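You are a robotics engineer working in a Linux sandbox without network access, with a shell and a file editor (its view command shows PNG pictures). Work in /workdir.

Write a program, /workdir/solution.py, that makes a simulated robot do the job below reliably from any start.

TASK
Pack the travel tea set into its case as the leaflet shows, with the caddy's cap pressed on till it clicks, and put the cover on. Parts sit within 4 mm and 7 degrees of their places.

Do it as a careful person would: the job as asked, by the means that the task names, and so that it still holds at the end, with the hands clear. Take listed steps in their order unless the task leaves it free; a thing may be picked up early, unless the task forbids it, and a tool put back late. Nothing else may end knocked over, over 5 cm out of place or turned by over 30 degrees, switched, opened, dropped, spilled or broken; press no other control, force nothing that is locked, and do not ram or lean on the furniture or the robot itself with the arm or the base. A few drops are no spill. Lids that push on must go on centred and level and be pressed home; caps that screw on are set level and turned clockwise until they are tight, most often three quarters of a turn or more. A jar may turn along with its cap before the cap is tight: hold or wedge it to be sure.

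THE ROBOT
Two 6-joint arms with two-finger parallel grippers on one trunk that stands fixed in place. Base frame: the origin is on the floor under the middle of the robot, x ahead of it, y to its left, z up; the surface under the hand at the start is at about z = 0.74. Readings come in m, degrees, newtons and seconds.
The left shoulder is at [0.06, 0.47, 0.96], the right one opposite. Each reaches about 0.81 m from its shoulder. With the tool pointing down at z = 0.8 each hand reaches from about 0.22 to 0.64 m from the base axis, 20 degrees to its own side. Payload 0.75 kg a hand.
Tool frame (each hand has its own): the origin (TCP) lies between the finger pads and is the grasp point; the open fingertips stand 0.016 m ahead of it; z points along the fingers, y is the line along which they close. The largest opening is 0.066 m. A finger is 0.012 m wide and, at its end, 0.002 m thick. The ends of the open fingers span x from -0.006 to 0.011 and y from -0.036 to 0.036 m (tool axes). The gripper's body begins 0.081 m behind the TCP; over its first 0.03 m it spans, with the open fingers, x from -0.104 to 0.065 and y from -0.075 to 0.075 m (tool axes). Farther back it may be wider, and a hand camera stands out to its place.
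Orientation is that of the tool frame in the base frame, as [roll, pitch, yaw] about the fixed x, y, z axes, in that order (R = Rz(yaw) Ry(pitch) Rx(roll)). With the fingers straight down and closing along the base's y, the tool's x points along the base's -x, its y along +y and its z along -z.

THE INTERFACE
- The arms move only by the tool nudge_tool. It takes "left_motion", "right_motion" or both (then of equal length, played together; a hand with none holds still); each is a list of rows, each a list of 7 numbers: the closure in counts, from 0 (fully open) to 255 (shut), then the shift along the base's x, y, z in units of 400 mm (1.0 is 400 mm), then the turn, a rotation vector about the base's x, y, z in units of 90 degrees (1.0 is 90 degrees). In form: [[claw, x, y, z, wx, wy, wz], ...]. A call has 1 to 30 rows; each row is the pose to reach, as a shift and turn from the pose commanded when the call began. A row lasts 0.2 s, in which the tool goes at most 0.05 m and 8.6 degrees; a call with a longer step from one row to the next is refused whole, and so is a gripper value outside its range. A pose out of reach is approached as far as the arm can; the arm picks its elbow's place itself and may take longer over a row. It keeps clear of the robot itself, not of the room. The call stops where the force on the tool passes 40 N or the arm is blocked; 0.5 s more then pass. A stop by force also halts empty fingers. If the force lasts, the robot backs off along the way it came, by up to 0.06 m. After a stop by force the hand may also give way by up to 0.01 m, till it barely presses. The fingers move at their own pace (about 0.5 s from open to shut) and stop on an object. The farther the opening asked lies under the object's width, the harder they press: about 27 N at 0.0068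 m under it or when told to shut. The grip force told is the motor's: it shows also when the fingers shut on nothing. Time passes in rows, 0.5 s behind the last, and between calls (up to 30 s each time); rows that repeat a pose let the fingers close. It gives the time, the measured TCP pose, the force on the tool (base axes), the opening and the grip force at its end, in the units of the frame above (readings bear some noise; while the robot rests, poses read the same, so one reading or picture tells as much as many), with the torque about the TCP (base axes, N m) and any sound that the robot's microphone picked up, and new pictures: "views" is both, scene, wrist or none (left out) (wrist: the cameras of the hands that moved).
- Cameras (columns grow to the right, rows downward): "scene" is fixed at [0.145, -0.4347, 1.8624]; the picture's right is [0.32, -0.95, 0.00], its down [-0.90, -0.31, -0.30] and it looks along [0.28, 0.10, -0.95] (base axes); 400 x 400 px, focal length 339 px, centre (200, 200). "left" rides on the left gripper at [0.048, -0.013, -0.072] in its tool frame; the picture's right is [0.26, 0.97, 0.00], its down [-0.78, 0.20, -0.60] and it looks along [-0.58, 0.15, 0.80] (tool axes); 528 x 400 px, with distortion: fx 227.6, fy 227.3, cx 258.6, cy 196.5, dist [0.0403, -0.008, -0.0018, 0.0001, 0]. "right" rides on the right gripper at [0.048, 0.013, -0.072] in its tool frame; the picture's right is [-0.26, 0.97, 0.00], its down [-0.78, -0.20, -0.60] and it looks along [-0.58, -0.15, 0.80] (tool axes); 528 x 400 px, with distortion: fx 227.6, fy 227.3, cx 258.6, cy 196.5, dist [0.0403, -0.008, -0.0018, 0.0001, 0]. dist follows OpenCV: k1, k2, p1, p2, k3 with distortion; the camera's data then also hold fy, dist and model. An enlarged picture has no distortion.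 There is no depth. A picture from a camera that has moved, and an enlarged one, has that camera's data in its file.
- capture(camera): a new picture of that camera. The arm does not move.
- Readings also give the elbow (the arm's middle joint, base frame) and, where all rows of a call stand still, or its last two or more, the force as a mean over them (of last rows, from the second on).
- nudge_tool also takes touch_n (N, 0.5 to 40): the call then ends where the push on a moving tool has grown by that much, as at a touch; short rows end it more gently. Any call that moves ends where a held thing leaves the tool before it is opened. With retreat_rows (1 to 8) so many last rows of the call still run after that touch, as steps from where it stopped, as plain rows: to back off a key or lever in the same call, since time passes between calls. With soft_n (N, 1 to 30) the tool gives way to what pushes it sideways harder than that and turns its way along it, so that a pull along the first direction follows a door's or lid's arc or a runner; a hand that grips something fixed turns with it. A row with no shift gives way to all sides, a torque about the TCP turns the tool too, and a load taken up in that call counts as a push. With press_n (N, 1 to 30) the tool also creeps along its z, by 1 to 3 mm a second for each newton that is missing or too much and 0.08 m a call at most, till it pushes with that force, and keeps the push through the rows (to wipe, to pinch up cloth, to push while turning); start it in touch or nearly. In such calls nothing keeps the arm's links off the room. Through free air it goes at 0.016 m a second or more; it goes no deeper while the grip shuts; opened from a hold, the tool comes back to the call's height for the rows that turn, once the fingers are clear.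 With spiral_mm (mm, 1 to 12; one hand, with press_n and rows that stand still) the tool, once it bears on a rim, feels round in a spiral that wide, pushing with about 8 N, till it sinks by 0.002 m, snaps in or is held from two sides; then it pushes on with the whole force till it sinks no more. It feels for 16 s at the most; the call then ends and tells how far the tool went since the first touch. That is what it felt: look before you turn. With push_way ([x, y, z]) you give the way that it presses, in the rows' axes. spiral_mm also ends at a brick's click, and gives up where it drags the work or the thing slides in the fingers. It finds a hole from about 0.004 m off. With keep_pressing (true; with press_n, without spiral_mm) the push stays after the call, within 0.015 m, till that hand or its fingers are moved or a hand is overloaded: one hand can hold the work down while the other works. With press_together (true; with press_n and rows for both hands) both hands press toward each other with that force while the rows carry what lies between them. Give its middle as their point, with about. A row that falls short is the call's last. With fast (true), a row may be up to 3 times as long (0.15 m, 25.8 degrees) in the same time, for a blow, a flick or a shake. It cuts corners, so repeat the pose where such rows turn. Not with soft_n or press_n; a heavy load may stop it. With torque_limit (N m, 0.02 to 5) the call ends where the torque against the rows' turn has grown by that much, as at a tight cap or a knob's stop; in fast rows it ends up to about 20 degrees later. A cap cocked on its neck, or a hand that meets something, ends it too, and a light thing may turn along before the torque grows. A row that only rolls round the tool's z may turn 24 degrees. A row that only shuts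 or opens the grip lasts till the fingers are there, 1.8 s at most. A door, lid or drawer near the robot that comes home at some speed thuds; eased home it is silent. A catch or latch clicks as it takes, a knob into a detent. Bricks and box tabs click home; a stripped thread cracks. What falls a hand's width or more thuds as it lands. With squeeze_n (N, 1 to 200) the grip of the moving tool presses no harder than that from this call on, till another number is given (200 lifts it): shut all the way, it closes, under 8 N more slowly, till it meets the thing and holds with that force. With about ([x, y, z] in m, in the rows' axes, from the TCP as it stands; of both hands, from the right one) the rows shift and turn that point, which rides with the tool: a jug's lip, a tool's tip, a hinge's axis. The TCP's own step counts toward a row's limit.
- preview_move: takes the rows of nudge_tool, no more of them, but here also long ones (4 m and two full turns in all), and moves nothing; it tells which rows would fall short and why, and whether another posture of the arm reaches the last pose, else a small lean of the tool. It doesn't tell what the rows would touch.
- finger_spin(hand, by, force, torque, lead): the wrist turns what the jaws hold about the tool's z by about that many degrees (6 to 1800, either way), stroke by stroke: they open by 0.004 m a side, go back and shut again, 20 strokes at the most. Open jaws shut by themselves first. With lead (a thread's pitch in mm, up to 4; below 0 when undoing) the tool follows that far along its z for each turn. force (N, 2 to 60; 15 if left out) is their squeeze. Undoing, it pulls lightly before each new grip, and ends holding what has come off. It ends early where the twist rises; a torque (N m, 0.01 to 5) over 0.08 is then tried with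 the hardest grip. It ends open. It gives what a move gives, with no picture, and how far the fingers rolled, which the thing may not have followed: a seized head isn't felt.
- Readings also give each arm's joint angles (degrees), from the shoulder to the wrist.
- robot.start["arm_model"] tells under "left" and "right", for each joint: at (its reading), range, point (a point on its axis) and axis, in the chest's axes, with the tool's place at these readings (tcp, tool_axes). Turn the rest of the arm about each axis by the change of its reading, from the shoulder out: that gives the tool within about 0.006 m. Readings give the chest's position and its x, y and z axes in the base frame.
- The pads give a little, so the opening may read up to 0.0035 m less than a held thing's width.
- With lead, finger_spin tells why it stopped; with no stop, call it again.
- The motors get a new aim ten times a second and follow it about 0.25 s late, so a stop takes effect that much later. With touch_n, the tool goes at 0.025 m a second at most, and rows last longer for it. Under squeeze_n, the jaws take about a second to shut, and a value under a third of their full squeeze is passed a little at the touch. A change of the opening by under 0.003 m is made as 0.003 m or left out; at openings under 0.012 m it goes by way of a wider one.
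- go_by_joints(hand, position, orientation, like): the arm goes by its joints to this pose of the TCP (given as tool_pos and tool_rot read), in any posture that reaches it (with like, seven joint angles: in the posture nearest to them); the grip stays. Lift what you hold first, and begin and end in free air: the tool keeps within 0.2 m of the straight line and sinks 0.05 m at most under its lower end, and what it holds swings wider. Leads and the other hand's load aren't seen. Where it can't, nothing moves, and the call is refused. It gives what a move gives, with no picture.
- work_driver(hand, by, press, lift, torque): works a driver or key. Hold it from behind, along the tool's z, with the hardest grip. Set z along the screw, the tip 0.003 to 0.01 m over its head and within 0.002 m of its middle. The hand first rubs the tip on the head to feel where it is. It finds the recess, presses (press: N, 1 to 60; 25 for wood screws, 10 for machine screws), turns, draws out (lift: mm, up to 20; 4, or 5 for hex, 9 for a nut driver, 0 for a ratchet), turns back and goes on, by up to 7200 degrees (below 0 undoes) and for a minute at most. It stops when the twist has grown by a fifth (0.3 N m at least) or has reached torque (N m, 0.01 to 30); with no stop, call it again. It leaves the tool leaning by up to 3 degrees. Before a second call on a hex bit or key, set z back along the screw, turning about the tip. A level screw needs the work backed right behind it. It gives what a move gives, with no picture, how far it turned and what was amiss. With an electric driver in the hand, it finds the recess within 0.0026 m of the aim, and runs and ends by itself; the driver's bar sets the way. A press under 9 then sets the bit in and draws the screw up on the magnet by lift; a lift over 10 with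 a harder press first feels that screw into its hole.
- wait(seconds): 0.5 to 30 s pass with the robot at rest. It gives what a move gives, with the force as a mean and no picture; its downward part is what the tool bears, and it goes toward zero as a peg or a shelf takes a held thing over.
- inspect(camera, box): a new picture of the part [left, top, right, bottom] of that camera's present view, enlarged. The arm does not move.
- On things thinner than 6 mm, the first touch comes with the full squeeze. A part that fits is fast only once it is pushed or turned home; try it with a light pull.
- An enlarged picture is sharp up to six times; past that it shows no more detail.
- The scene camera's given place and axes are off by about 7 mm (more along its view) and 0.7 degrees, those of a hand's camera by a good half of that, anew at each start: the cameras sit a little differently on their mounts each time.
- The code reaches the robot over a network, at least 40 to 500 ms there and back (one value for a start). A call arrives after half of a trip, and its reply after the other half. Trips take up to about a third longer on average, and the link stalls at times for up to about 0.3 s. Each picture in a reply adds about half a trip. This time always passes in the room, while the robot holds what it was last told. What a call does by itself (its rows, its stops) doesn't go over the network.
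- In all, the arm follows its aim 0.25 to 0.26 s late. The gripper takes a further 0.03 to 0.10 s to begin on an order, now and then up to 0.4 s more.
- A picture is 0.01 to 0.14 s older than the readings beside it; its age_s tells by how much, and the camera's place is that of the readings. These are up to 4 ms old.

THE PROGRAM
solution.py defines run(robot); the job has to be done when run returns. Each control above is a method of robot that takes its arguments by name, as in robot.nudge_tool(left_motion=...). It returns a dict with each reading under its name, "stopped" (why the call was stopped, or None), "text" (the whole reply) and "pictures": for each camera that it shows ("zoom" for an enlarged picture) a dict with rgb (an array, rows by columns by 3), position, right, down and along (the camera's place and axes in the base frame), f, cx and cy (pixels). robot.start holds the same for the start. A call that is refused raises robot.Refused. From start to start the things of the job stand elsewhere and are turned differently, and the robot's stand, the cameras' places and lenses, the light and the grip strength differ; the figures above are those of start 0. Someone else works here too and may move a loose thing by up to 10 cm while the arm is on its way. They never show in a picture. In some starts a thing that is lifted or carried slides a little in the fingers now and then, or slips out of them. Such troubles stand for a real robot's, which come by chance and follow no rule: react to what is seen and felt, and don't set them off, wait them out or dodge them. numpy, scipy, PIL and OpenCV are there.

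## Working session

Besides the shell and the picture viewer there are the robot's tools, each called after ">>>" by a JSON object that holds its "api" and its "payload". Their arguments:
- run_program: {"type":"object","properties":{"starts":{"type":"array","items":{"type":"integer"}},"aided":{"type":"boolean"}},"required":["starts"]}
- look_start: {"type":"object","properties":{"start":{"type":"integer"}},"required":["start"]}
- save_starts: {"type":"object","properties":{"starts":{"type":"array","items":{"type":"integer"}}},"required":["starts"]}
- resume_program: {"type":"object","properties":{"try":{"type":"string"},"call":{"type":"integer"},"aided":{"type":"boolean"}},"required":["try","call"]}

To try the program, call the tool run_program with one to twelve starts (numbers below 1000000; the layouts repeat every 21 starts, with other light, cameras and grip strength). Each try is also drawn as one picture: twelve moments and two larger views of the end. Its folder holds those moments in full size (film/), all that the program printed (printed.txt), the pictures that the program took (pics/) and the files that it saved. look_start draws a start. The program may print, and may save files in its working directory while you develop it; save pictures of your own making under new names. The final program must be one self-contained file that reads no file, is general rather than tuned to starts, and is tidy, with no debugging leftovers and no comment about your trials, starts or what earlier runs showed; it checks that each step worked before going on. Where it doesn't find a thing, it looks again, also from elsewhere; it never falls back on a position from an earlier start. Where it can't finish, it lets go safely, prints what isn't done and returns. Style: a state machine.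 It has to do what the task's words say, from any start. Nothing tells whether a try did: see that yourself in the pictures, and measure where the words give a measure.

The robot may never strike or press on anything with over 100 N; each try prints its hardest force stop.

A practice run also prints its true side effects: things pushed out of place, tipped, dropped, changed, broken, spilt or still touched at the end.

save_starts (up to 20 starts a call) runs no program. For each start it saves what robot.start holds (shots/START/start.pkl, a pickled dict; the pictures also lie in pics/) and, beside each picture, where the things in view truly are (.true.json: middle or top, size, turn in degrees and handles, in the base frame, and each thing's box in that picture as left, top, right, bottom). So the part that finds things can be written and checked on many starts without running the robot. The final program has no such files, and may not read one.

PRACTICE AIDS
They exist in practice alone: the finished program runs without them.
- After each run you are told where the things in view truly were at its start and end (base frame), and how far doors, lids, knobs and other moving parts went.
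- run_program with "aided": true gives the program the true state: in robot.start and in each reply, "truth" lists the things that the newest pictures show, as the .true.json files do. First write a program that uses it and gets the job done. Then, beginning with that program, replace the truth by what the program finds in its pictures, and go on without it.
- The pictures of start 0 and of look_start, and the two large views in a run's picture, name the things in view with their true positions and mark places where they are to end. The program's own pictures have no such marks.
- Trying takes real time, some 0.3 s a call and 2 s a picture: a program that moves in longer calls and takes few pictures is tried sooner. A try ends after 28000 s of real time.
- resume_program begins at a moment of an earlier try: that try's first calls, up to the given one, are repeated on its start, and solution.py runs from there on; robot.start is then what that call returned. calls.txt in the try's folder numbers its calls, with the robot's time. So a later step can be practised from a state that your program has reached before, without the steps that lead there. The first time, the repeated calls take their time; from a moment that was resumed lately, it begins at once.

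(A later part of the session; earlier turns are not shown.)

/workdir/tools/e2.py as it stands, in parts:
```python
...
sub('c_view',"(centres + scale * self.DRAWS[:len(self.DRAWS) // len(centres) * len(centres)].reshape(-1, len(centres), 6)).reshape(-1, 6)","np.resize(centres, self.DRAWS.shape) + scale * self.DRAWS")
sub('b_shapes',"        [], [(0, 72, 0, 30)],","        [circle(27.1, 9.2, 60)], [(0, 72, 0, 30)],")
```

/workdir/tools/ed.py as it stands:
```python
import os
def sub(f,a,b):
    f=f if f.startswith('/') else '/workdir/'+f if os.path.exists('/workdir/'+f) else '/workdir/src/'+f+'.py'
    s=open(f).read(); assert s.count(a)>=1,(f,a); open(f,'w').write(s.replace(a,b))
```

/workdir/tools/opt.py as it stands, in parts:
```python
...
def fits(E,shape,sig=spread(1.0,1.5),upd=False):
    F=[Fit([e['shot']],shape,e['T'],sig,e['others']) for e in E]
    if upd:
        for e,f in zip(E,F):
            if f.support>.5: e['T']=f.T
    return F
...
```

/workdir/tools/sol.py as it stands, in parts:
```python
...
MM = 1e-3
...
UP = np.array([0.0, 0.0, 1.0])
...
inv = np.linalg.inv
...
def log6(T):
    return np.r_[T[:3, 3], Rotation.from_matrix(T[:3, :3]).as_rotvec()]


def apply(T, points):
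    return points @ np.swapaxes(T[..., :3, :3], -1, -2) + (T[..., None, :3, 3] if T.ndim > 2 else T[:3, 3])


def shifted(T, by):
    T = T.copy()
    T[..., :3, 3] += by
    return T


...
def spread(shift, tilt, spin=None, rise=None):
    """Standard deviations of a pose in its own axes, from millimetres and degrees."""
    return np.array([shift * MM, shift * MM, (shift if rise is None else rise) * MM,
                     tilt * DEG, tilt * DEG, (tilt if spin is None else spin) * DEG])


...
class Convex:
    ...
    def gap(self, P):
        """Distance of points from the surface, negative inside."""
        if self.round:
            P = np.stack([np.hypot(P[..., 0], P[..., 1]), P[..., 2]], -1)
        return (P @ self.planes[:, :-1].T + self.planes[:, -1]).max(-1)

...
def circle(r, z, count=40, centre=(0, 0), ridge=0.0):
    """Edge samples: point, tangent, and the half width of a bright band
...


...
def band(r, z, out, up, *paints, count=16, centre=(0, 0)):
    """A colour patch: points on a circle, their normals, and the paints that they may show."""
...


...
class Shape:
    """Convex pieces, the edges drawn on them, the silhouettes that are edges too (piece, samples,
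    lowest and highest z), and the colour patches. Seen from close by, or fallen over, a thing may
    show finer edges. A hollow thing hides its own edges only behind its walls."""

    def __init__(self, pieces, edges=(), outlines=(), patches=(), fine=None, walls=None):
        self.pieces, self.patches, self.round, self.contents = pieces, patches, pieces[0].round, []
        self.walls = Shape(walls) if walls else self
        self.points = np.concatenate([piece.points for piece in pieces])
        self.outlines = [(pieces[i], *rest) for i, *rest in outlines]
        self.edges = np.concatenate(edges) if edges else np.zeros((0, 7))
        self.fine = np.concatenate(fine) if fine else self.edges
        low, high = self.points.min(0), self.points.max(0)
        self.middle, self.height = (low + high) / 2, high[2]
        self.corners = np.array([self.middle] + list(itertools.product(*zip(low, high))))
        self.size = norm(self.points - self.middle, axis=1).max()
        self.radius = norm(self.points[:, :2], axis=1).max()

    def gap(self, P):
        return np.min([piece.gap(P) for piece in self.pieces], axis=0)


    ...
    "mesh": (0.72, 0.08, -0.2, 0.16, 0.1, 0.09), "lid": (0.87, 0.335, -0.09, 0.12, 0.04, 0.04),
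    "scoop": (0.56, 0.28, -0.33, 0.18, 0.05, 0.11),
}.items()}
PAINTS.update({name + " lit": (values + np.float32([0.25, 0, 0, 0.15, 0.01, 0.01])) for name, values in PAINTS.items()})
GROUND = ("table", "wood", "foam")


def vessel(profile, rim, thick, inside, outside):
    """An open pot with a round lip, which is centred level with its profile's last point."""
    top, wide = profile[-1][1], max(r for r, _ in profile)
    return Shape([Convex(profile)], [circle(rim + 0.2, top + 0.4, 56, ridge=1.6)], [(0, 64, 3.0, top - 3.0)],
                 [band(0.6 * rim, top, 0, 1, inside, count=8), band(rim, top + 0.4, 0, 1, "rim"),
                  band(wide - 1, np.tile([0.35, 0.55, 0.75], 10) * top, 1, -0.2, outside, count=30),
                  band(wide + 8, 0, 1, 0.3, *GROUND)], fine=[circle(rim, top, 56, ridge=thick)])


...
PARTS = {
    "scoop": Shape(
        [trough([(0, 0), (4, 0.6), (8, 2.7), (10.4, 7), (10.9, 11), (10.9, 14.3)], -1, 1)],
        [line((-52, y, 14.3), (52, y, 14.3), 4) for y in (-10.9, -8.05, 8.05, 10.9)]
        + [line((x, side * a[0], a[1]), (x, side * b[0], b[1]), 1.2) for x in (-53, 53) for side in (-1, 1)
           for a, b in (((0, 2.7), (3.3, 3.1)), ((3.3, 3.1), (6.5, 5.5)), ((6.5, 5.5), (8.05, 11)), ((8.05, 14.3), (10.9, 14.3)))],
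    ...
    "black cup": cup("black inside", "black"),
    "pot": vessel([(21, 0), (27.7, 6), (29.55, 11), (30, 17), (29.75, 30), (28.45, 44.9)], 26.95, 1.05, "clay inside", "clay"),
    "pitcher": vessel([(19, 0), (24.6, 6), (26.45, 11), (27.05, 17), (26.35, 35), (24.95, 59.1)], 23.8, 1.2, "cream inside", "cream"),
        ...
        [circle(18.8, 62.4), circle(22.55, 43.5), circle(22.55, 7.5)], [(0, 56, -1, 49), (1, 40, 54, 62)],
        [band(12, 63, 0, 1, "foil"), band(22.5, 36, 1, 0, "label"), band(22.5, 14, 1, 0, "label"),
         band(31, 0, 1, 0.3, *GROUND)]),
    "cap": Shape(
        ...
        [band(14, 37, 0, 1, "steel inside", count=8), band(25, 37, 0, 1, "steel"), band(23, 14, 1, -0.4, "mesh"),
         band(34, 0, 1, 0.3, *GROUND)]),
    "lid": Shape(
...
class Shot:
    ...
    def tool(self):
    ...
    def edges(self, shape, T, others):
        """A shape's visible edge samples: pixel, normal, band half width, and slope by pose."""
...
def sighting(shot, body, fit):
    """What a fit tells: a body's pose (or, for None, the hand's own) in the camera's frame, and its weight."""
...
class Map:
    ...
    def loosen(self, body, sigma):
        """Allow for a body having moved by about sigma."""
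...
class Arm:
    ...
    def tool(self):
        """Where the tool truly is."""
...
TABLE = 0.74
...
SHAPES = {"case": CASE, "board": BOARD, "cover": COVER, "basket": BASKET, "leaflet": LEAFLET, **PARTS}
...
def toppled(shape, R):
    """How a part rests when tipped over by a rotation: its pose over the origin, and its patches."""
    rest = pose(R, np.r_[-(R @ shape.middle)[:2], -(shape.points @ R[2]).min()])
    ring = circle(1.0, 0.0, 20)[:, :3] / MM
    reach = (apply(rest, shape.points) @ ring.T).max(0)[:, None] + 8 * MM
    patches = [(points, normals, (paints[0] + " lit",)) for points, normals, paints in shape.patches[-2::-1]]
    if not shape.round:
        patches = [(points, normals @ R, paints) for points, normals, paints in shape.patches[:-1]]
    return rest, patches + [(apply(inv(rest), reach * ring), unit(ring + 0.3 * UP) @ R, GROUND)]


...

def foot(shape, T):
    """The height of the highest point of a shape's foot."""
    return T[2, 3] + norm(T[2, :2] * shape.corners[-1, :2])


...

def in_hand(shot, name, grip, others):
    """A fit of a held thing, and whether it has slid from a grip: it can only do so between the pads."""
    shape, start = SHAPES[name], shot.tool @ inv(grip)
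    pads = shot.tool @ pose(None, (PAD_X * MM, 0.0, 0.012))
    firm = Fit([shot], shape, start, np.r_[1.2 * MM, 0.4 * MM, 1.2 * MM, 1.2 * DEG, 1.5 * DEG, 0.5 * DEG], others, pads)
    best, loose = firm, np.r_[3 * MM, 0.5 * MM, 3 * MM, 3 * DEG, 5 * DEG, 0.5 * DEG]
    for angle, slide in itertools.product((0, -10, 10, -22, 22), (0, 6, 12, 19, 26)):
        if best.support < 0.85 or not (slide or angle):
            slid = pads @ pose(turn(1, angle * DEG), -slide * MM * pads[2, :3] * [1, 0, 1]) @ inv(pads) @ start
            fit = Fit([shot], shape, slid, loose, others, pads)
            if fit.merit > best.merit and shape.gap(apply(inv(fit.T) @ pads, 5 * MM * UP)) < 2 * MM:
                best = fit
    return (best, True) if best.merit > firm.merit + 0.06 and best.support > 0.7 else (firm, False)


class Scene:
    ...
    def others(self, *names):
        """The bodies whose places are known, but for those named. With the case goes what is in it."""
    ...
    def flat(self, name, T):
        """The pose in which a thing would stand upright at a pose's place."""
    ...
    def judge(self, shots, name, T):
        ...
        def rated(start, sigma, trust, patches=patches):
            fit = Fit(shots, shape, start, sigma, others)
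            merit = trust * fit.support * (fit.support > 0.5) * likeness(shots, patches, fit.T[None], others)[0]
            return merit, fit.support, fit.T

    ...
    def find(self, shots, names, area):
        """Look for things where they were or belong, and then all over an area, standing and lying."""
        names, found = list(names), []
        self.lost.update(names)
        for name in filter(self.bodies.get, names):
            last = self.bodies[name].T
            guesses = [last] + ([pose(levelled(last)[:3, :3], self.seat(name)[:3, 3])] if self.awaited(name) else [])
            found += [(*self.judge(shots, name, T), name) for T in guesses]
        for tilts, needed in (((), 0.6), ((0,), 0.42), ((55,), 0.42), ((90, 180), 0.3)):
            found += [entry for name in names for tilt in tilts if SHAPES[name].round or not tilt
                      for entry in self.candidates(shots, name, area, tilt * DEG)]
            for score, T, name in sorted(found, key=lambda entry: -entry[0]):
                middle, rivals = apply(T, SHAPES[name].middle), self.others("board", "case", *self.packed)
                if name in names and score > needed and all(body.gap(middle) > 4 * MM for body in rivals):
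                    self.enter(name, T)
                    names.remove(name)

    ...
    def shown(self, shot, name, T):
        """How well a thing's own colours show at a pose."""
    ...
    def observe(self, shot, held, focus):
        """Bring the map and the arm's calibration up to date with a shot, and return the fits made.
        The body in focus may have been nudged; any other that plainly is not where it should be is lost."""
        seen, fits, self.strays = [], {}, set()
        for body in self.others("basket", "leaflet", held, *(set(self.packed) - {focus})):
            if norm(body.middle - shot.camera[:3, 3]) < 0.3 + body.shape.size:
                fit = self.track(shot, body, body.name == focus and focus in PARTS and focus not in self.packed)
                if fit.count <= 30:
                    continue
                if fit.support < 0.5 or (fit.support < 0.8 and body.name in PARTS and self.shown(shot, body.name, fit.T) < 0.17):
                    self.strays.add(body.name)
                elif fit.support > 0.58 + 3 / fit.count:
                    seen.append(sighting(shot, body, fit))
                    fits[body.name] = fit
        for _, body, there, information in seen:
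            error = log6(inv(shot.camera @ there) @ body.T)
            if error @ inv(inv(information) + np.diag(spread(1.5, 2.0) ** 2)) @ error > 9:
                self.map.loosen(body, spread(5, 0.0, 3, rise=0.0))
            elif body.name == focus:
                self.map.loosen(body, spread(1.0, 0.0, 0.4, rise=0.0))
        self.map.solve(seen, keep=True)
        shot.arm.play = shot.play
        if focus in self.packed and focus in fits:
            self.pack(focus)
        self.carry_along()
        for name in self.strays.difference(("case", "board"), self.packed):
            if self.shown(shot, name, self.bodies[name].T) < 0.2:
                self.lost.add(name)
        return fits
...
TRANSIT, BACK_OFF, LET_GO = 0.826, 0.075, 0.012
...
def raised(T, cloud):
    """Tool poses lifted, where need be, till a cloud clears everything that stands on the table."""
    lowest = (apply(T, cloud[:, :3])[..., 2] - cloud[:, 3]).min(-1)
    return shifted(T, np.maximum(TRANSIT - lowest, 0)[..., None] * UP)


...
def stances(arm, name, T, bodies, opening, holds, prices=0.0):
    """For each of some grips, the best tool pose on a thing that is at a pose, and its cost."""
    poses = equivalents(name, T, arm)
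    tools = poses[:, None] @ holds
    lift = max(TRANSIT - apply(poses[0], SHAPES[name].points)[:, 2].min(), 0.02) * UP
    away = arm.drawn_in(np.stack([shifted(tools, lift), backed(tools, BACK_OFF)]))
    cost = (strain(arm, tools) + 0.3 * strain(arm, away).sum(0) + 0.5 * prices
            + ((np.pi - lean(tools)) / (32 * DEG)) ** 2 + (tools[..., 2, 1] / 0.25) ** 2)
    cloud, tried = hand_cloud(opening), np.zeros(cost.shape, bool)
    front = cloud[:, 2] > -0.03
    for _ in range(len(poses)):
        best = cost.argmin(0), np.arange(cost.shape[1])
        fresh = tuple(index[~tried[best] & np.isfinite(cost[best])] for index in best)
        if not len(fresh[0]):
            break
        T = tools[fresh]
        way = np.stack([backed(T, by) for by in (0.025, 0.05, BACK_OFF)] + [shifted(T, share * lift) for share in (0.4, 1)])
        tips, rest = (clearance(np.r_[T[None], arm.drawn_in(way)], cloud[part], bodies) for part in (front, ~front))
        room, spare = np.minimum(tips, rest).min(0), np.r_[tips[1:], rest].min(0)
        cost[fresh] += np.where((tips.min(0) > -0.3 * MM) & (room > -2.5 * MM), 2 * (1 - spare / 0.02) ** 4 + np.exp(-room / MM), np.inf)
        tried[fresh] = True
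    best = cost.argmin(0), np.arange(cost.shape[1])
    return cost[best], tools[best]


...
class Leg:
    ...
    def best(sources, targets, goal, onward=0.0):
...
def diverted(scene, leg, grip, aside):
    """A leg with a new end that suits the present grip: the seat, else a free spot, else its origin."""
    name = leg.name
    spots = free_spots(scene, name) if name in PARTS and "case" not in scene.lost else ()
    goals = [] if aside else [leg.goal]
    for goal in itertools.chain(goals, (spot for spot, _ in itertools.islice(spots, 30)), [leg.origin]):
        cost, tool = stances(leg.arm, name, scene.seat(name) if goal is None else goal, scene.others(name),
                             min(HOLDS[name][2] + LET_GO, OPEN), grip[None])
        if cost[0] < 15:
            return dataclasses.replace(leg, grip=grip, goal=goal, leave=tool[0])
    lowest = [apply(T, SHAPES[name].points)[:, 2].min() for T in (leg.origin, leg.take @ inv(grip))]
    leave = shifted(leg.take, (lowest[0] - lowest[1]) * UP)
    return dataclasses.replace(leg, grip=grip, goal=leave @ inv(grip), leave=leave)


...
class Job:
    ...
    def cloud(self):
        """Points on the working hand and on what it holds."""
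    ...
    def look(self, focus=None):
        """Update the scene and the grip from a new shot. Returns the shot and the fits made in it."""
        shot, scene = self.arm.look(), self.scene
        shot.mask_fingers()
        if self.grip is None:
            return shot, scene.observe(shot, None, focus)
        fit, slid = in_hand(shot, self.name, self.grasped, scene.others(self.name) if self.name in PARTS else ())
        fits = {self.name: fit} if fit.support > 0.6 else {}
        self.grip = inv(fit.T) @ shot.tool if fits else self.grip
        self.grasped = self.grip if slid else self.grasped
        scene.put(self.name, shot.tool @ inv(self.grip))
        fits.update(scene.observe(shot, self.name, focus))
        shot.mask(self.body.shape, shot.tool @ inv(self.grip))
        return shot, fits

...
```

```bash
cd /workdir/tools && cat t3.py; cat r39.py; cat q3.py; cat sm.py; cat an.py
```

```text
from t1 import *
def stats(shots,T,pts,nrm,label):
    for s in shots:
        P=apply(T,pts); N=nrm@T[:3,:3].T; e=s.camera[:3,3]; ok=((unit(e-P)*N).sum(1)>.25)&s.shows(P)
        if ok.sum()<4: continue
        c=read(s.colour,s.pixels(apply(inv(s.camera),P[ok]))); print('   ',label,'d%.2f'%norm(e-P.mean(0)),np.median(c,0),'sd',c.std(0),'range',c[:,0].min().round(2),c[:,0].max().round(2))
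ims=[]
for run,at in (('027_start13',145),('027_start8',278),('027_start15',217),('027_start19',398),('027_start9',383),('027_start10',298),('027_start6',213),('027_start15',323)):
    R=Run(run); ls=dict(searches(R))[at]; job,shots,name,area=setup(R,at,ls); t=true_at(R,at,name); sh=SHAPES[name]; S=job.scene
    best=None
    for yaw in (range(0,360,15) if 10<t['tilt']<170 else [0]):
      for dx,dy in ((0,0),(4,0),(-4,0),(0,4),(0,-4)):
        Rm=turn(2,yaw*DEG)@turn(0,t['tilt']*DEG); T=pose(Rm,t['centre']-Rm@sh.middle+[dx*MM,dy*MM,0])
        f=Fit(shots,sh,T,spread(3,5),S.others(name))
        if best is None or f.merit>best.merit: best=f
    T=best.T; print(run,name,t['tilt'],'support %.2f count %d'%(best.support,best.count),(apply(T,sh.middle)-t['centre'])/MM,lean(T)/DEG)
    if name=='caddy' and t['tilt']==0: stats(shots,T,*band(10,63,0,1,count=24)[:2],'foil')
    else:
        stats(shots,T,*band(12,0,0,-1,count=24)[:2],'bottom')
        if name=='infuser': stats(shots,T,*band(23,14,1,0,count=40)[:2],'mesh'); stats(shots,T,*band(26.9,31,1,0,count=40)[:2],'collar'); stats(shots,T,*band(14,37,0,1,count=24)[:2],'inside')
    if name!='caddy':
        for s in shots:
            u=s.pixels(apply(inv(s.camera)@T,sh.middle)); u=np.clip(u,45,[483,355]); ims.append(crop(s,[Body('',sh,T)],(u[0]-44,u[1]-44,u[0]+44,u[1]+44),3)[:260,:260])
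save('../out/m1.png',mont(ims,7))
from r34 import *
def one(run):
    R=Run(run); out=[]
    for k in R.snaps:
        if k[0]!='look': continue
        i=k[1]
        if R.log[i]['tag'] not in('carry','line_up','insert'): continue
        j,focus,shot=R.look(i); S=j.scene; shot.play=np.zeros(6)
        if j.grip is None: continue
        n=j.name; o=S.others(n) if n in PARTS else (); shape=SHAPES[n]; start=shot.tool@inv(j.grasped)
        fit,slid=in_hand(shot,n,j.grasped,o)
        firm=fit if not slid else Fit([shot], shape, start, np.r_[1.2 * MM, 0.4 * MM, 1.2 * MM, 1.2 * DEG, 1.5 * DEG, 0.5 * DEG], o, shot.tool @ pose(None, (PAD_X * MM, 0.0, 0.012)))
        t=[t for t in R.truth(i) or [] if NAMES.get(t['name'])==n or 'cup' in n and t['name']=='tasting cup']
        if not t: continue
        t=min(t,key=lambda t:norm(t['centre']-apply(start,shape.middle)))
        e=lambda f:(f.support,f.count,(apply(f.T,shape.middle)-t['centre'])/MM,lean(f.T)/DEG)
        out.append((run,i,R.log[i]['tag'],n,slid,t['tilt'],e(firm),e(fit)))
    return out
if __name__=='__main__':
    runs=[os.path.basename(d) for p in sys.argv[1:] for d in sorted(glob.glob(f'../runs/{p}_*'))]
    rows=sum(Pool(2).map(one,runs,1),[]); pickle.dump(rows,open('../out/r39.pkl','wb')); print(len(rows))
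    for n in SEATS: print(n,np.percentile([r[6][0] for r in rows if r[3]==n],[0,2,10,50]))
    for r in rows:
        if r[4] or abs(r[7][3]-r[5])>4 or r[7][0]<.7: print(*r[:6],'| %.2f n%d %s %.0f'%(*r[6][:2],r[6][2].round(0),r[6][3]),'| %.2f n%d %s %.0f'%(*r[7][:2],r[7][2].round(0),r[7][3]) if r[4] else '')
from d1 import *
from lg import Run
def rsurvey(run):
    R=Run(run)
    class Rb: start=R.log[0]['out']
    arms={h:Arm(Rb,h) for h in HANDS}; shots=[]; tr={}
    for i,e in enumerate(R.log):
        if e['tag'] not in('survey',''): break
        for t in e['out'].get('truth') or []: tr.setdefault((t['name'],tuple(np.round(t['centre'],2))),t)
        if e['name']=='nudge_tool':
            for a in arms.values(): a.reply=e['out']
        if e['name']=='capture':
            p=R.picture(i); shots.append(Shot(arms[e['args']['camera']],p)); shots[-1].rgb=p['rgb']
    return arms,shots,list(tr.values())
def one(run):
    arms,shots,tr=rsurvey(run); B=tbodies(tr); t0=time.time(); S=Scene(list(arms.values())); S.survey(shots)
    return run+' %.0fs '%(time.time()-t0)+report(S,B)+' LOST %s'%S.lost
if __name__=='__main__':
    for o in Pool(2).imap(one,sys.argv[1:]): print(o,flush=True)
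from lg import *
# sm.py RUN i j k ... : looks with the believed bodies (before the look) drawn
def panel(R,i,names=None,S=1.0):
    job,focus,shot=R.look(i); B=job.scene.bodies
    im=crop(shot,[B[n] for n in (names or [focus or job.name]) if n in B],S=S); cv2.putText(im,'%d %s'%(i,focus),(4,16),0,.5,(255,255,0),1); return im
if __name__=='__main__':
    ims=[]
    for a in sys.argv[2:]:
        r,ids=a.split(':'); R=Run(r); ims+=[panel(R,int(i)) for i in ids.split(',')]
    save('../out/m1.png',mont(ims,int(sys.argv[1])))
import sys,glob,re
# anomalies in traces:  an.py 020 [context]
for f in sorted(glob.glob(f'/workdir/runs/{sys.argv[1]}*/trace.txt')):
    L=[l.rstrip() for l in open(f)]; print('#####',f.split('/')[-2]); lost=set(); seq=[]; prev=''
    for l in L:
        m=re.search(r"LOST (\{.*?\})",l); now=eval(m.group(1)) if m else set() if 'look' in l else lost
        if now-lost: seq.append('[lost %s @%s]'%(','.join(now-lost),l.split()[1].rstrip(':')))
        lost=now
        if l.startswith('=='):
            w=l.split(' cost ')[0][3:].rsplit(' ',1); c=float(l.split(' cost ')[1].split()[0])
            seq.append(('' if w[0]==prev else '| '+w[0]+' ')+w[1][0].upper()+('s' if ' seat ' in l else 't')+('(%.0f)'%c if c>8 else '')); prev=w[0]
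        elif re.match(r'\d+ (search|retry|withdraw|make_room|recover|press|survey|finish)',l): seq.append('%s@%s'%(l.split()[1],l.split()[0]))
        elif 'DROP' in l: seq.append('\n    DROP '+l.strip()[5:]+'\n      ')
        elif 'injected' in l: pass
        elif 'BLOCKED' in l: seq.append('<'+l.strip()[:110]+'>')
        elif 'TEXT' in l and not re.search('snap|thud',l): seq.append('<'+l.strip()[5:70]+'>')
        elif l.startswith(('END','Trace','Not done')) or 'Error' in l: seq.append('\n'+l[:40])
    print(' '.join(seq))
```

```bash
cd /workdir && cat exp/devrun.py; cat build.py; ls runs | tail -30; df -h /workdir | tail -1
```

```text
# ======== development harness
import pickle, time, traceback, copy, os
np.set_printoptions(suppress=True, precision=1, linewidth=200)
DEV = dict(blocked=6, stops=2, calls=1000, cpu=500, wall=2400, until=None, quiet=False)
DEV.update(DEVCFG)
class Abort(Exception): pass
NAMES = {'fitted tea case':'case','clay brewing pot':'pot','sharing pitcher':'pitcher','sealed travel caddy':'caddy','steel infuser':'infuser','clay pot lid':'lid','bamboo tea scoop':'scoop','bamboo case cover':'cover','travel caddy cap':'cap','tea ware board':'board'}
class Logged:
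    def __init__(s, robot):
        s.robot, s.start, s.Refused, s.log, s.tag, s.truth, s.stops, s.t0, s.c0 = robot, robot.start, robot.Refused, [], "", [], 0, time.time(), time.process_time()
        s.log.append(dict(name="start", tag="", args={}, out=dict(robot.start)))
    def __getattr__(s, name):
        def call(**k):
            o = getattr(s.robot, name)(**k); d = dict(o)
            d["pictures"] = {c: {a: b for a, b in p.items() if a != "rgb"} for c, p in (o.get("pictures") or {}).items()}
            s.log.append(dict(name=name, tag=s.tag, args=k, out=d))
            if name == "capture": s.truth = o.get("truth") or []
            s.stops += bool(o.get("stopped") and "left the" not in o["stopped"])
            for line in o["text"].splitlines():
                if not line.startswith(("left_", "right_", "left joints", "right joints", "clock", "chest", "taken", "truth", "stops so")): print("   TEXT", len(s.log) - 1, line[:130])
            if s.stops > DEV["stops"] or len(s.log) > DEV["calls"] or time.process_time() - s.c0 > DEV["cpu"] or time.time() - s.t0 > DEV["wall"]: raise Abort()
            return o
        return call
def snapshot(job):
    rs = [(a.robot, a.reply) for a in job.arms]
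    for a in job.arms: a.robot, a.reply = None, {k: v for k, v in a.reply.items() if k not in ("pictures", "truth")}
    import io
    class P(pickle.Pickler):
        def persistent_id(s, o):
            if isinstance(o, Shape): return "shape:" + next((n for n, v in SHAPES.items() if v is o), "case")
            if isinstance(o, type) and o.__module__ == Job.__module__: return "class:" + o.__name__
            if isinstance(o, Shot): return "shot:"
        def reducer_override(s, o):
            if type(o).__module__ == Job.__module__ and not isinstance(o, type): return object.__new__, (type(o),), o.__dict__
            return NotImplemented
    f = io.BytesIO(); P(f).dump(job)
    for a, (r, y) in zip(job.arms, rs): a.robot, a.reply = r, y
    return f.getvalue()
def terr(robot, name, T):
    c = apply(T, SHAPES[name].middle)
    ts = [t for t in robot.truth if NAMES.get(t["name"]) == name or ("cup" in name and t["name"] == "tasting cup")]
    if not ts: return "-"
    t = min(ts, key=lambda t: norm(np.array(t["centre"]) - c))
    return "%s tilt %.0f/%s" % ((c - t["centre"]) / MM, lean(T) / DEG, t["tilt"]) + ("" if SHAPES[name].round else " yaw %.1f" % ((heading(T) / DEG - t["yaw"] + 90) % 180 - 90))
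def run(robot):
    import contextlib
    with open("trace.txt", "w", buffering=1) as f, contextlib.redirect_stdout(f): run_(robot)
    lines = open("trace.txt").read().splitlines()
    print("\n".join(l[:250] for l in lines[-2:]))
def run_(robot):
    robot = Logged(robot); job = Job(robot); snaps = {}
    out = []
    look0 = Job.look
    def look(s, focus=None, *a, **k):
        snaps["look", len(robot.log)] = (focus, snapshot(s))
        r = look0(s, focus, *a, **k); B = s.scene.bodies; F = r[1]
        print("   look %d: %d seen%s" % (len(robot.log) - 1, len(F), " LOST %s" % s.scene.lost if s.scene.lost else ""),
              "| %s %s %s" % (focus, "%.2f" % F[focus].support if focus in F else "UNSEEN", terr(robot, focus, B[focus].T)) if focus else "",
              "| held %.2f %s grip %s" % (F[s.name].support if s.name in F else -1, terr(robot, s.name, s.arm.tool @ inv(s.grip)), log6(inv(s.leg.grip) @ s.grip) / [MM, MM, MM, DEG, DEG, DEG]) if s.grip is not None else "")
        return r
    Job.look = look
    straight0, init0 = Arm.straight, Blocked.__init__
    def straight(s, T, *a, **k):
        straight0(s, T, *a, **k); s.miss = (s.tool - T)[:3, 3] / MM
        if robot.tag in ("set_down", "press", "insert"): print("      %d miss" % (len(robot.log) - 1), s.miss, "f", np.array(s.reply[s.hand + "_contact_force"]), "gap %.1f" % (job.gap() / MM) if job.grip is not None else "")
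    Arm.straight = straight
    def init(s, *a): print("   BLOCKED", len(robot.log) - 1, str(a)[:80], [f.name for f in traceback.extract_stack()[-6:-1]]); init0(s, *a)
    Blocked.__init__ = init
    rng = np.random.default_rng(int(abs(robot.start["left_tool_pos"][0] + 3 * robot.start["right_tool_pos"][2] + robot.start["pictures"]["left"]["f"]) * 1e5) + DEV.get("seed", 0))
    if DEV.get("steps"): STEPS[:] = DEV["steps"]
    todo = {n: rng.choice(DEV.get("modes", ["lift", "lift", "way", "goal", "seat"])) for n in DEV.get("drop", ())}
    carry0 = Job.carry
    def carry(s):
        mode = todo.get(s.name)
        if mode is None or (mode == "seat" and not s.parent): return carry0(s)
        del todo[s.name]
        s.lift(); s.look()
        if mode != "lift":
            A, B = s.arm.tool, raised(s.aim(0.0), s.cloud())
            s.travel(between(A, B, 10)[rng.integers(2, 9) if mode == "way" else 9])
        for _ in range(30):
            a, tilt = rng.uniform(0, 2 * np.pi), rng.uniform(*DEV.get("tilt", (5, 50))) * DEG * (0.15 if s.name == "cover" else 1)
            c = apply(s.arm.tool @ inv(s.grip), s.body.shape.middle)
            T = raised(pose(None, c) @ exp6(np.r_[0, 0, 0, tilt * np.cos(a), tilt * np.sin(a), 0]) @ pose(None, -c) @ s.arm.tool, s.cloud())
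            if strain(s.arm, T) < 8 and clearance(T[None], s.cloud(), s.scene.others(s.name))[0] > 0.005: s.arm.straight(T); break
        else: tilt = 0
        s.arm.grip(OPEN); robot.wait(seconds=1.5); robot.capture(camera="scene")
        ts = [t for t in robot.truth if NAMES.get(t["name"]) == s.name]
        print("   DROP %d %s %s let go at %s tilt %.0f ->" % (len(robot.log) - 1, s.name, mode, np.round(apply(s.arm.tool @ inv(s.grip), s.body.shape.middle), 3).tolist(), tilt / DEG), [(t["centre"], t["tilt"]) for t in ts])
        raise Blocked("injected")
    Job.carry = carry
    state = job.survey
    try:
        while state:
            robot.tag = state.__name__; snaps["state", len(robot.log) - 1, state.__name__] = snapshot(job)
            a = job.arm
            if state.__name__ == "approach":
                g = job.leg; print("== %s %s cost %.1f tilt %.0f/%.0f %s" % (job.name, g.arm.hand, g.cost, 180 - lean(g.take) / DEG, 180 - lean(g.leave) / DEG, "seat" if g.goal is None else np.round(g.goal[:3, 3], 3).tolist()),
                                   "t=%.0f cpu=%.0f wall=%.0f" % (max(a.reply["clock"] for a in job.arms), time.process_time() - robot.c0, time.time() - robot.t0))
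            elif state.__name__ not in ("select", "grasp", "check"):
                print("%d %s %s" % (len(robot.log) - 1, state.__name__, job.name), "w=%.1f f=%s" % (a.width / MM, np.array(a.reply[a.hand + "_contact_force"])))
            if DEV["until"] in job.done or job.tries["blocked"] > DEV["blocked"]: break
            state = job.step(state)
    except Exception:
        print(traceback.format_exc()[-900:])
    Job.look, Arm.straight, Blocked.__init__, Job.carry = look0, straight0, init0, carry0
    pickle.dump((robot.log, snaps), open("log.pkl", "wb"))
    print("END calls=%d t=%.0f cpu=%.0f wall=%.0f" % (len(robot.log), max(a.reply["clock"] for a in job.arms), time.process_time() - robot.c0, time.time() - robot.t0), "left:", [n for n in SEATS if n not in job.done], {k: v for k, v in job.tries.items() if k not in SEATS and k != "survey" and v or v > 2})
import glob,sys
def source(extra=()): return ''.join(open(f).read() for f in sorted(glob.glob('/workdir/src/*.py'))+list(extra))
if __name__=='__main__':
    # python build.py            -> the final program;   python build.py dev "stops=0, until='scoop'"  -> with the harness
    s=source()
    if len(sys.argv)>1: s+='DEVCFG = dict(%s)\n'%''.join(sys.argv[2:])+open('/workdir/exp/devrun.py').read()
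    open('/workdir/solution.py','w').write(s.rstrip()+'\n'); compile(s,'solution','exec'); print(len(s.splitlines()),'lines')
025_start47
025_start52
025_start54
025_start55
025_start58
025_start61
026_start105
026_start108
026_start109
026_start111
026_start112
026_start113
026_start114
026_start115
026_start116
026_start120
026_start122
026_start125
027_start0
027_start10
027_start13
027_start15
027_start17
027_start19
027_start2
027_start4
027_start6
027_start7
027_start8
027_start9
/dev/vda        252G  9.3G   72G  12% /
```

```bash
cd /workdir && cp -r src src_027 && cd tools && cat > /tmp/e1.py <<'EOF'
from ed import sub
sub('b_shapes','''    show finer edges. A hollow thing hides its own edges only behind its walls."""

    def __init__(self, pieces, edges=(), outlines=(), patches=(), fine=None, walls=None):
        self.pieces, self.patches, self.round, self.contents = pieces, patches, pieces[0].round, []
''','''    show finer edges, and the paint under its foot. A hollow thing hides its own edges only behind its walls."""

    def __init__(self, pieces, edges=(), outlines=(), patches=(), fine=None, walls=None, sole=None):
        self.pieces, self.patches, self.round, self.contents = pieces, patches, pieces[0].round, []
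        self.sole = [band(12, 0, 0, -1, sole, count=8)] if sole else []
''')
sub('b_shapes','''    "scoop": (0.56, 0.28, -0.33, 0.18, 0.05, 0.11),
}.items()}
PAINTS.update({name + " lit": (values + np.float32([0.25, 0, 0, 0.15, 0.01, 0.01])) for name, values in PAINTS.items()})
''','''    "scoop": (0.56, 0.28, -0.33, 0.18, 0.05, 0.11), "mesh lit": (1.0, -0.03, 0.0, 0.42, 0.07, 0.09),
    "dull foil": (0.72, 0.125, -0.48, 0.2, 0.04, 0.07), "glare": (1.85, -0.04, 0.0, 0.16, 0.04, 0.06),
    "bare clay": (0.75, 0.4, -0.25, 0.3, 0.07, 0.06),
}.items()}
# A side that is turned upward catches more light.
PAINTS = {name + " lit": values + np.float32([0.25, 0, 0, 0.15, 0.01, 0.01]) for name, values in PAINTS.items()} | PAINTS
''')
sub('b_shapes','def vessel(profile, rim, thick, inside, outside):','def vessel(profile, rim, thick, inside, outside, sole=None):')
sub('b_shapes','fine=[circle(rim, top, 56, ridge=thick)])','fine=[circle(rim, top, 56, ridge=thick)], sole=sole)')
sub('b_shapes','"clay inside", "clay"),','"clay inside", "clay", "bare clay"),')
sub('b_shapes','''[band(12, 63, 0, 1, "foil"), band(22.5, 36, 1, 0, "label"), band(22.5, 14, 1, 0, "label"),
         band(31, 0, 1, 0.3, *GROUND)]),''','''[band(12, 63, 0, 1, "foil", "dull foil", "glare"), band(22.5, 36, 1, 0, "label"), band(22.5, 14, 1, 0, "label"),
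         band(31, 0, 1, 0.3, *GROUND)], sole="tin"),''')
sub('b_shapes','''band(34, 0, 1, 0.3, *GROUND)]),''','''band(34, 0, 1, 0.3, *GROUND)], sole="steel"),''')
sub('f_find','for points, normals, paints in shape.patches[-2::-1]]','for points, normals, paints in shape.patches[-2::-1]] + shape.sole')
sub('f_find','''def foot(shape, T):''','''def lowest(shape, T):
    return apply(T, shape.points)[:, 2].min()


def foot(shape, T):''')
sub('f_find','''            merit = trust * fit.support * (fit.support > 0.5) * likeness''','''            sound = fit.support > 0.5 and lowest(shape, fit.T) > TABLE - 7 * MM
            merit = trust * fit.support * sound * likeness''')
sub('f_find','for tilt in tilts if SHAPES[name].round or not tilt\n','for tilt in tilts if not tilt or SHAPES[name].round and len(shots) > 1\n')
sub('f_find','''def in_hand(shot, name, grip, others):
    """A fit of a held thing, and whether it has slid from a grip: it can only do so between the pads."""''','''def in_hand(shot, name, grip, others, floor):
    """A fit of a held thing, and whether it has slid from a grip: it can only do so between the pads,
    and no lower than a floor."""''')
sub('f_find','''            if fit.merit > best.merit and shape.gap(apply(inv(fit.T) @ pads, 5 * MM * UP)) < 2 * MM:
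''','''            held = shape.gap(apply(inv(fit.T) @ pads, 5 * MM * UP)) < 2 * MM
            if fit.merit > best.merit and held and lowest(shape, fit.T) > floor - 6 * MM:
''')
sub('h_job','''        fit, slid = in_hand(shot, self.name, self.grasped, scene.others(self.name) if self.name in PARTS else ())
''','''        floor = scene.flat(self.name, shot.tool @ inv(self.grip))[2, 3]
        fit, slid = in_hand(shot, self.name, self.grasped, scene.others(self.name) if self.name in PARTS else (), floor)
''')
sub('f_find','''                if fit.count <= 30:
                    continue
                if fit.support < 0.5 or (fit.support < 0.8 and body.name in PARTS and self.shown(shot, body.name, fit.T) < 0.17):
                    self.strays.add(body.name)
                elif fit.support > 0.58 + 3 / fit.count:
                    seen.append(sighting(shot, body, fit))
                    fits[body.name] = fit
        for _, body, there, information in seen:
            error = log6(inv(shot.camera @ there) @ body.T)
            if error @ inv(inv(information) + np.diag(spread(1.5, 2.0) ** 2)) @ error > 9:
                self.map.loosen(body, spread(5, 0.0, 3, rise=0.0))
            elif body.name == focus:
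                self.map.loosen(body, spread(1.0, 0.0, 0.4, rise=0.0))
''','''                if fit.count <= 30:
                    continue
                entry, error = sighting(shot, body, fit), log6(inv(fit.T) @ body.T)
                moved = error @ inv(inv(entry[3]) + np.diag(spread(1.5, 2.0) ** 2)) @ error > 9
                if fit.support < 0.5 or (fit.support < 0.8 and body.name in PARTS and self.shown(shot, body.name, fit.T) < 0.17):
                    self.strays.add(body.name)
                elif fit.support > 0.58 + 3 / fit.count and (body.name == focus or not moved or fit.merit > 0.72):
                    seen.append(entry)
                    fits[body.name] = fit
                    if moved or body.name == focus:
                        self.map.loosen(body, spread(5, 0.0, 3, rise=0.0) if moved else spread(1.0, 0.0, 0.4, rise=0.0))
''')
sub('g_plan','lift = max(TRANSIT - apply(poses[0], SHAPES[name].points)[:, 2].min(), 0.02) * UP','lift = max(TRANSIT - lowest(SHAPES[name], poses[0]), 0.02) * UP')
sub('g_plan','''    lowest = [apply(T, SHAPES[name].points)[:, 2].min() for T in (leg.origin, leg.take @ inv(grip))]
    leave = shifted(leg.take, (lowest[0] - lowest[1]) * UP)
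''','''    leave = shifted(leg.take, (lowest(SHAPES[name], leg.origin) - lowest(SHAPES[name], leg.take @ inv(grip))) * UP)
''')
sub('g_plan','''    lowest = (apply(T, cloud[:, :3])[..., 2] - cloud[:, 3]).min(-1)
    return shifted(T, np.maximum(TRANSIT - lowest, 0)[..., None] * UP)''','''    bottom = (apply(T, cloud[:, :3])[..., 2] - cloud[:, 3]).min(-1)
    return shifted(T, np.maximum(TRANSIT - bottom, 0)[..., None] * UP)''')
sub('/workdir/tools/r39.py','in_hand(shot,n,j.grasped,o)','in_hand(shot,n,j.grasped,o,S.flat(n,shot.tool@inv(j.grip))[2,3])')
EOF
PYTHONPATH=. python /tmp/e1.py && cat dev.py | head -30 && (timeout 550 python t1.py 027_start1 > /tmp/t1a.txt 2>&1 & timeout 550 python t1.py '027_start[02-9]' > /tmp/t1b.txt 2>&1; wait; cat /tmp/t1a.txt /tmp/t1b.txt)
```

```text
import sys,pickle,glob,time; sys.path[:0]=['/workdir','/workdir/tools']
import build
open('/workdir/tools/sol.py','w').write(build.source())
from sol import *
import sol
from mont import mont,save
np.set_printoptions(suppress=True,linewidth=170,precision=2)
def loadlog(run): return pickle.load(open(sorted(glob.glob(f'/workdir/runs/{run}*/log.pkl'))[0],'rb'))
def dots(v,pts,im=None,col=(255,0,255),S=2):
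    if im is None: im=cv2.resize(v.rgb,None,fx=S,fy=S,interpolation=cv2.INTER_CUBIC)
    for u in pts: cv2.circle(im,tuple(int(x) for x in np.round((u+.5)*S-.5)),1,col,-1)
    return im
def logs(): return sorted(glob.glob('/workdir/runs/010*')+glob.glob('/workdir/runs/015*'))
def survey(d):
    log=pickle.load(open(d+'/log.pkl','rb'))
    class R: start=log[0]['out']
    arms={h:Arm(R,h) for h in HANDS}; shots=[]; tr={}
    for e in log:
        for t in e['out'].get('truth') or []:
            tr.setdefault((t['name'],tuple(np.round(t['centre'],2))),t)
        if e['name']=='nudge_tool':
            for a in arms.values(): a.reply=e['out']
        if e['name']=='capture' and e['args']['camera'] in HANDS:
            h=e['args']['camera']; shots.append(Shot(arms[h],e["out"]["pictures"][h])); shots[-1].rgb=e["out"]["pictures"][h]["rgb"]
    return arms,shots,list(tr.values())
def draw(s,bodies,S=1.5,im=None,col=(255,0,255)):
    if im is None: im=cv2.resize(s.rgb,None,fx=S,fy=S,interpolation=cv2.INTER_CUBIC)
    for b in bodies:
        e=s.edges(b.shape,b.T,[o for o in bodies if o is not b])[0] if len(b.shape.edges) or b.shape.outlines else np.concatenate([s.pixels(apply(inv(s.camera)@b.T,p[0])) for p in b.shape.patches])
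        for u in e: cv2.circle(im,tuple(int(x) for x in np.round((u+.5)*S-.5)),int(S>2.5 or len(b.shape.edges)+len(b.shape.outlines)==0),col,-1)
Traceback (most recent call last):
  File "/workdir/tools/t1.py", line 1, in <module>
    from lg import *
  File "/workdir/tools/lg.py", line 1, in <module>
    import sys,pickle,glob,io,json,os; from dev import *
                                       ^^^^^^^^^^^^^^^^^
  File "/workdir/tools/dev.py", line 7, in <module>
    np.set_printoptions(suppress=True,linewidth=170,precision=2)
    ^^
NameError: name 'np' is not defined
027_start0 110 caddy 3 shots true [0.651, -0.713, 0.762] 90 (outside) -> LOST 8s
027_start0 117 caddy 17 shots true [0.651, -0.713, 0.762] 90 (outside) -> LOST 40s
027_start0 231 pitcher 3 shots true [0.583, 0.106, 0.778] 0  -> [ 5. -3. -0.] tilt 0  0s
027_start0 307 pot 1 shots true [0.677, 0.086, 0.763] 0  -> [ 6. -4. -1.] tilt 0  0s
027_start2 111 caddy 3 shots true [0.535, -0.45, 0.786] 99  -> [  4. -15.   3.] tilt 82 WRONG 13s
027_start2 166 pot 3 shots true [0.585, -0.022, 0.771] 0  -> [ 7. -8. -1.] tilt 0  1s
027_start2 221 pitcher 3 shots true [0.526, -0.355, 0.78] 0  -> [ 2. -8. -0.] tilt 0  1s
027_start2 248 infuser 3 shots true [0.484, 0.016, 0.771] 14  -> [ 8. -7.  2.] tilt 15  3s
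027_start4 145 pitcher 3 shots true [0.326, 0.014, 0.77] 73  -> [0. 2. 2.] tilt 72  6s
027_start4 230 caddy 3 shots true [0.465, -0.001, 0.763] 90  -> [-1.  3.  0.] tilt 90  15s
027_start4 338 pot 3 shots true [0.552, -0.08, 0.773] 0  -> [ 2.  3. -1.] tilt 0  1s
027_start4 363 infuser 3 shots true [0.581, 0.08, 0.766] 0  -> [0. 3. 0.] tilt 0  2s
027_start6 138 pitcher 3 shots true [0.604, 0.325, 0.775] 18  -> [-3.  2.  1.] tilt 18  2s
027_start6 213 pot 3 shots true [0.759, 0.034, 0.766] 180  -> LOST 9s
027_start6 221 pot 17 shots true [0.759, 0.034, 0.766] 180  -> LOST 22s
027_start6 367 caddy 3 shots true [0.738, 0.095, 0.762] 90  -> LOST 15s
027_start7 113 caddy 3 shots true [0.373, -0.148, 0.786] 60  -> [ 5. -2. -1.] tilt 61  12s
027_start7 199 pot 3 shots true [0.553, -0.163, 0.773] 0  -> [ 6. -1. -1.] tilt 0  2s
027_start7 225 pitcher 3 shots true [0.635, 0.421, 0.767] 87  -> [ 7. -1.  1.] tilt 87  16s
027_start7 256 infuser 3 shots true [0.317, 0.078, 0.758] 0  -> [ 6. -0.  0.] tilt 0  1s
027_start8 142 pot 3 shots true [0.436, 0.017, 0.768] 16  -> [-1. -0.  3.] tilt 15  2s
027_start8 200 pitcher 3 shots true [0.314, -0.004, 0.77] 0  -> [-0. -0. -0.] tilt 0  0s
027_start8 256 caddy 3 shots true [0.418, -0.002, 0.776] 54  -> [-1.  1.  1.] tilt 55  6s
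027_start8 278 caddy 3 shots true [0.417, 0.007, 0.771] 0  -> [-1.  0.  0.] tilt 0  2s
027_start8 340 infuser 3 shots true [0.568, 0.08, 0.766] 0  -> [-1.  0.  0.] tilt 0  2s
027_start9 148 pot 3 shots true [0.577, 0.162, 0.771] 0  -> [ 2. -1. -1.] tilt 0  0s
027_start9 187 pot 3 shots true [0.292, -0.062, 0.763] 0  -> [ 2.  0. -1.] tilt 0  1s
027_start9 247 caddy 3 shots true [0.468, -0.122, 0.797] 0  -> [ 2. -1. -1.] tilt 0  2s
027_start9 301 pitcher 3 shots true [0.652, 0.138, 0.767] 92  -> [ 2. -1. -1.] tilt 92  16s
027_start9 383 infuser 3 shots true [0.499, -0.009, 0.758] 180  -> [ 3. -1. -1.] tilt 176  17s
027_start9 390 infuser 17 shots true [0.499, -0.009, 0.758] 180  -> [ 1.  1. -1.] tilt 180  33s
```

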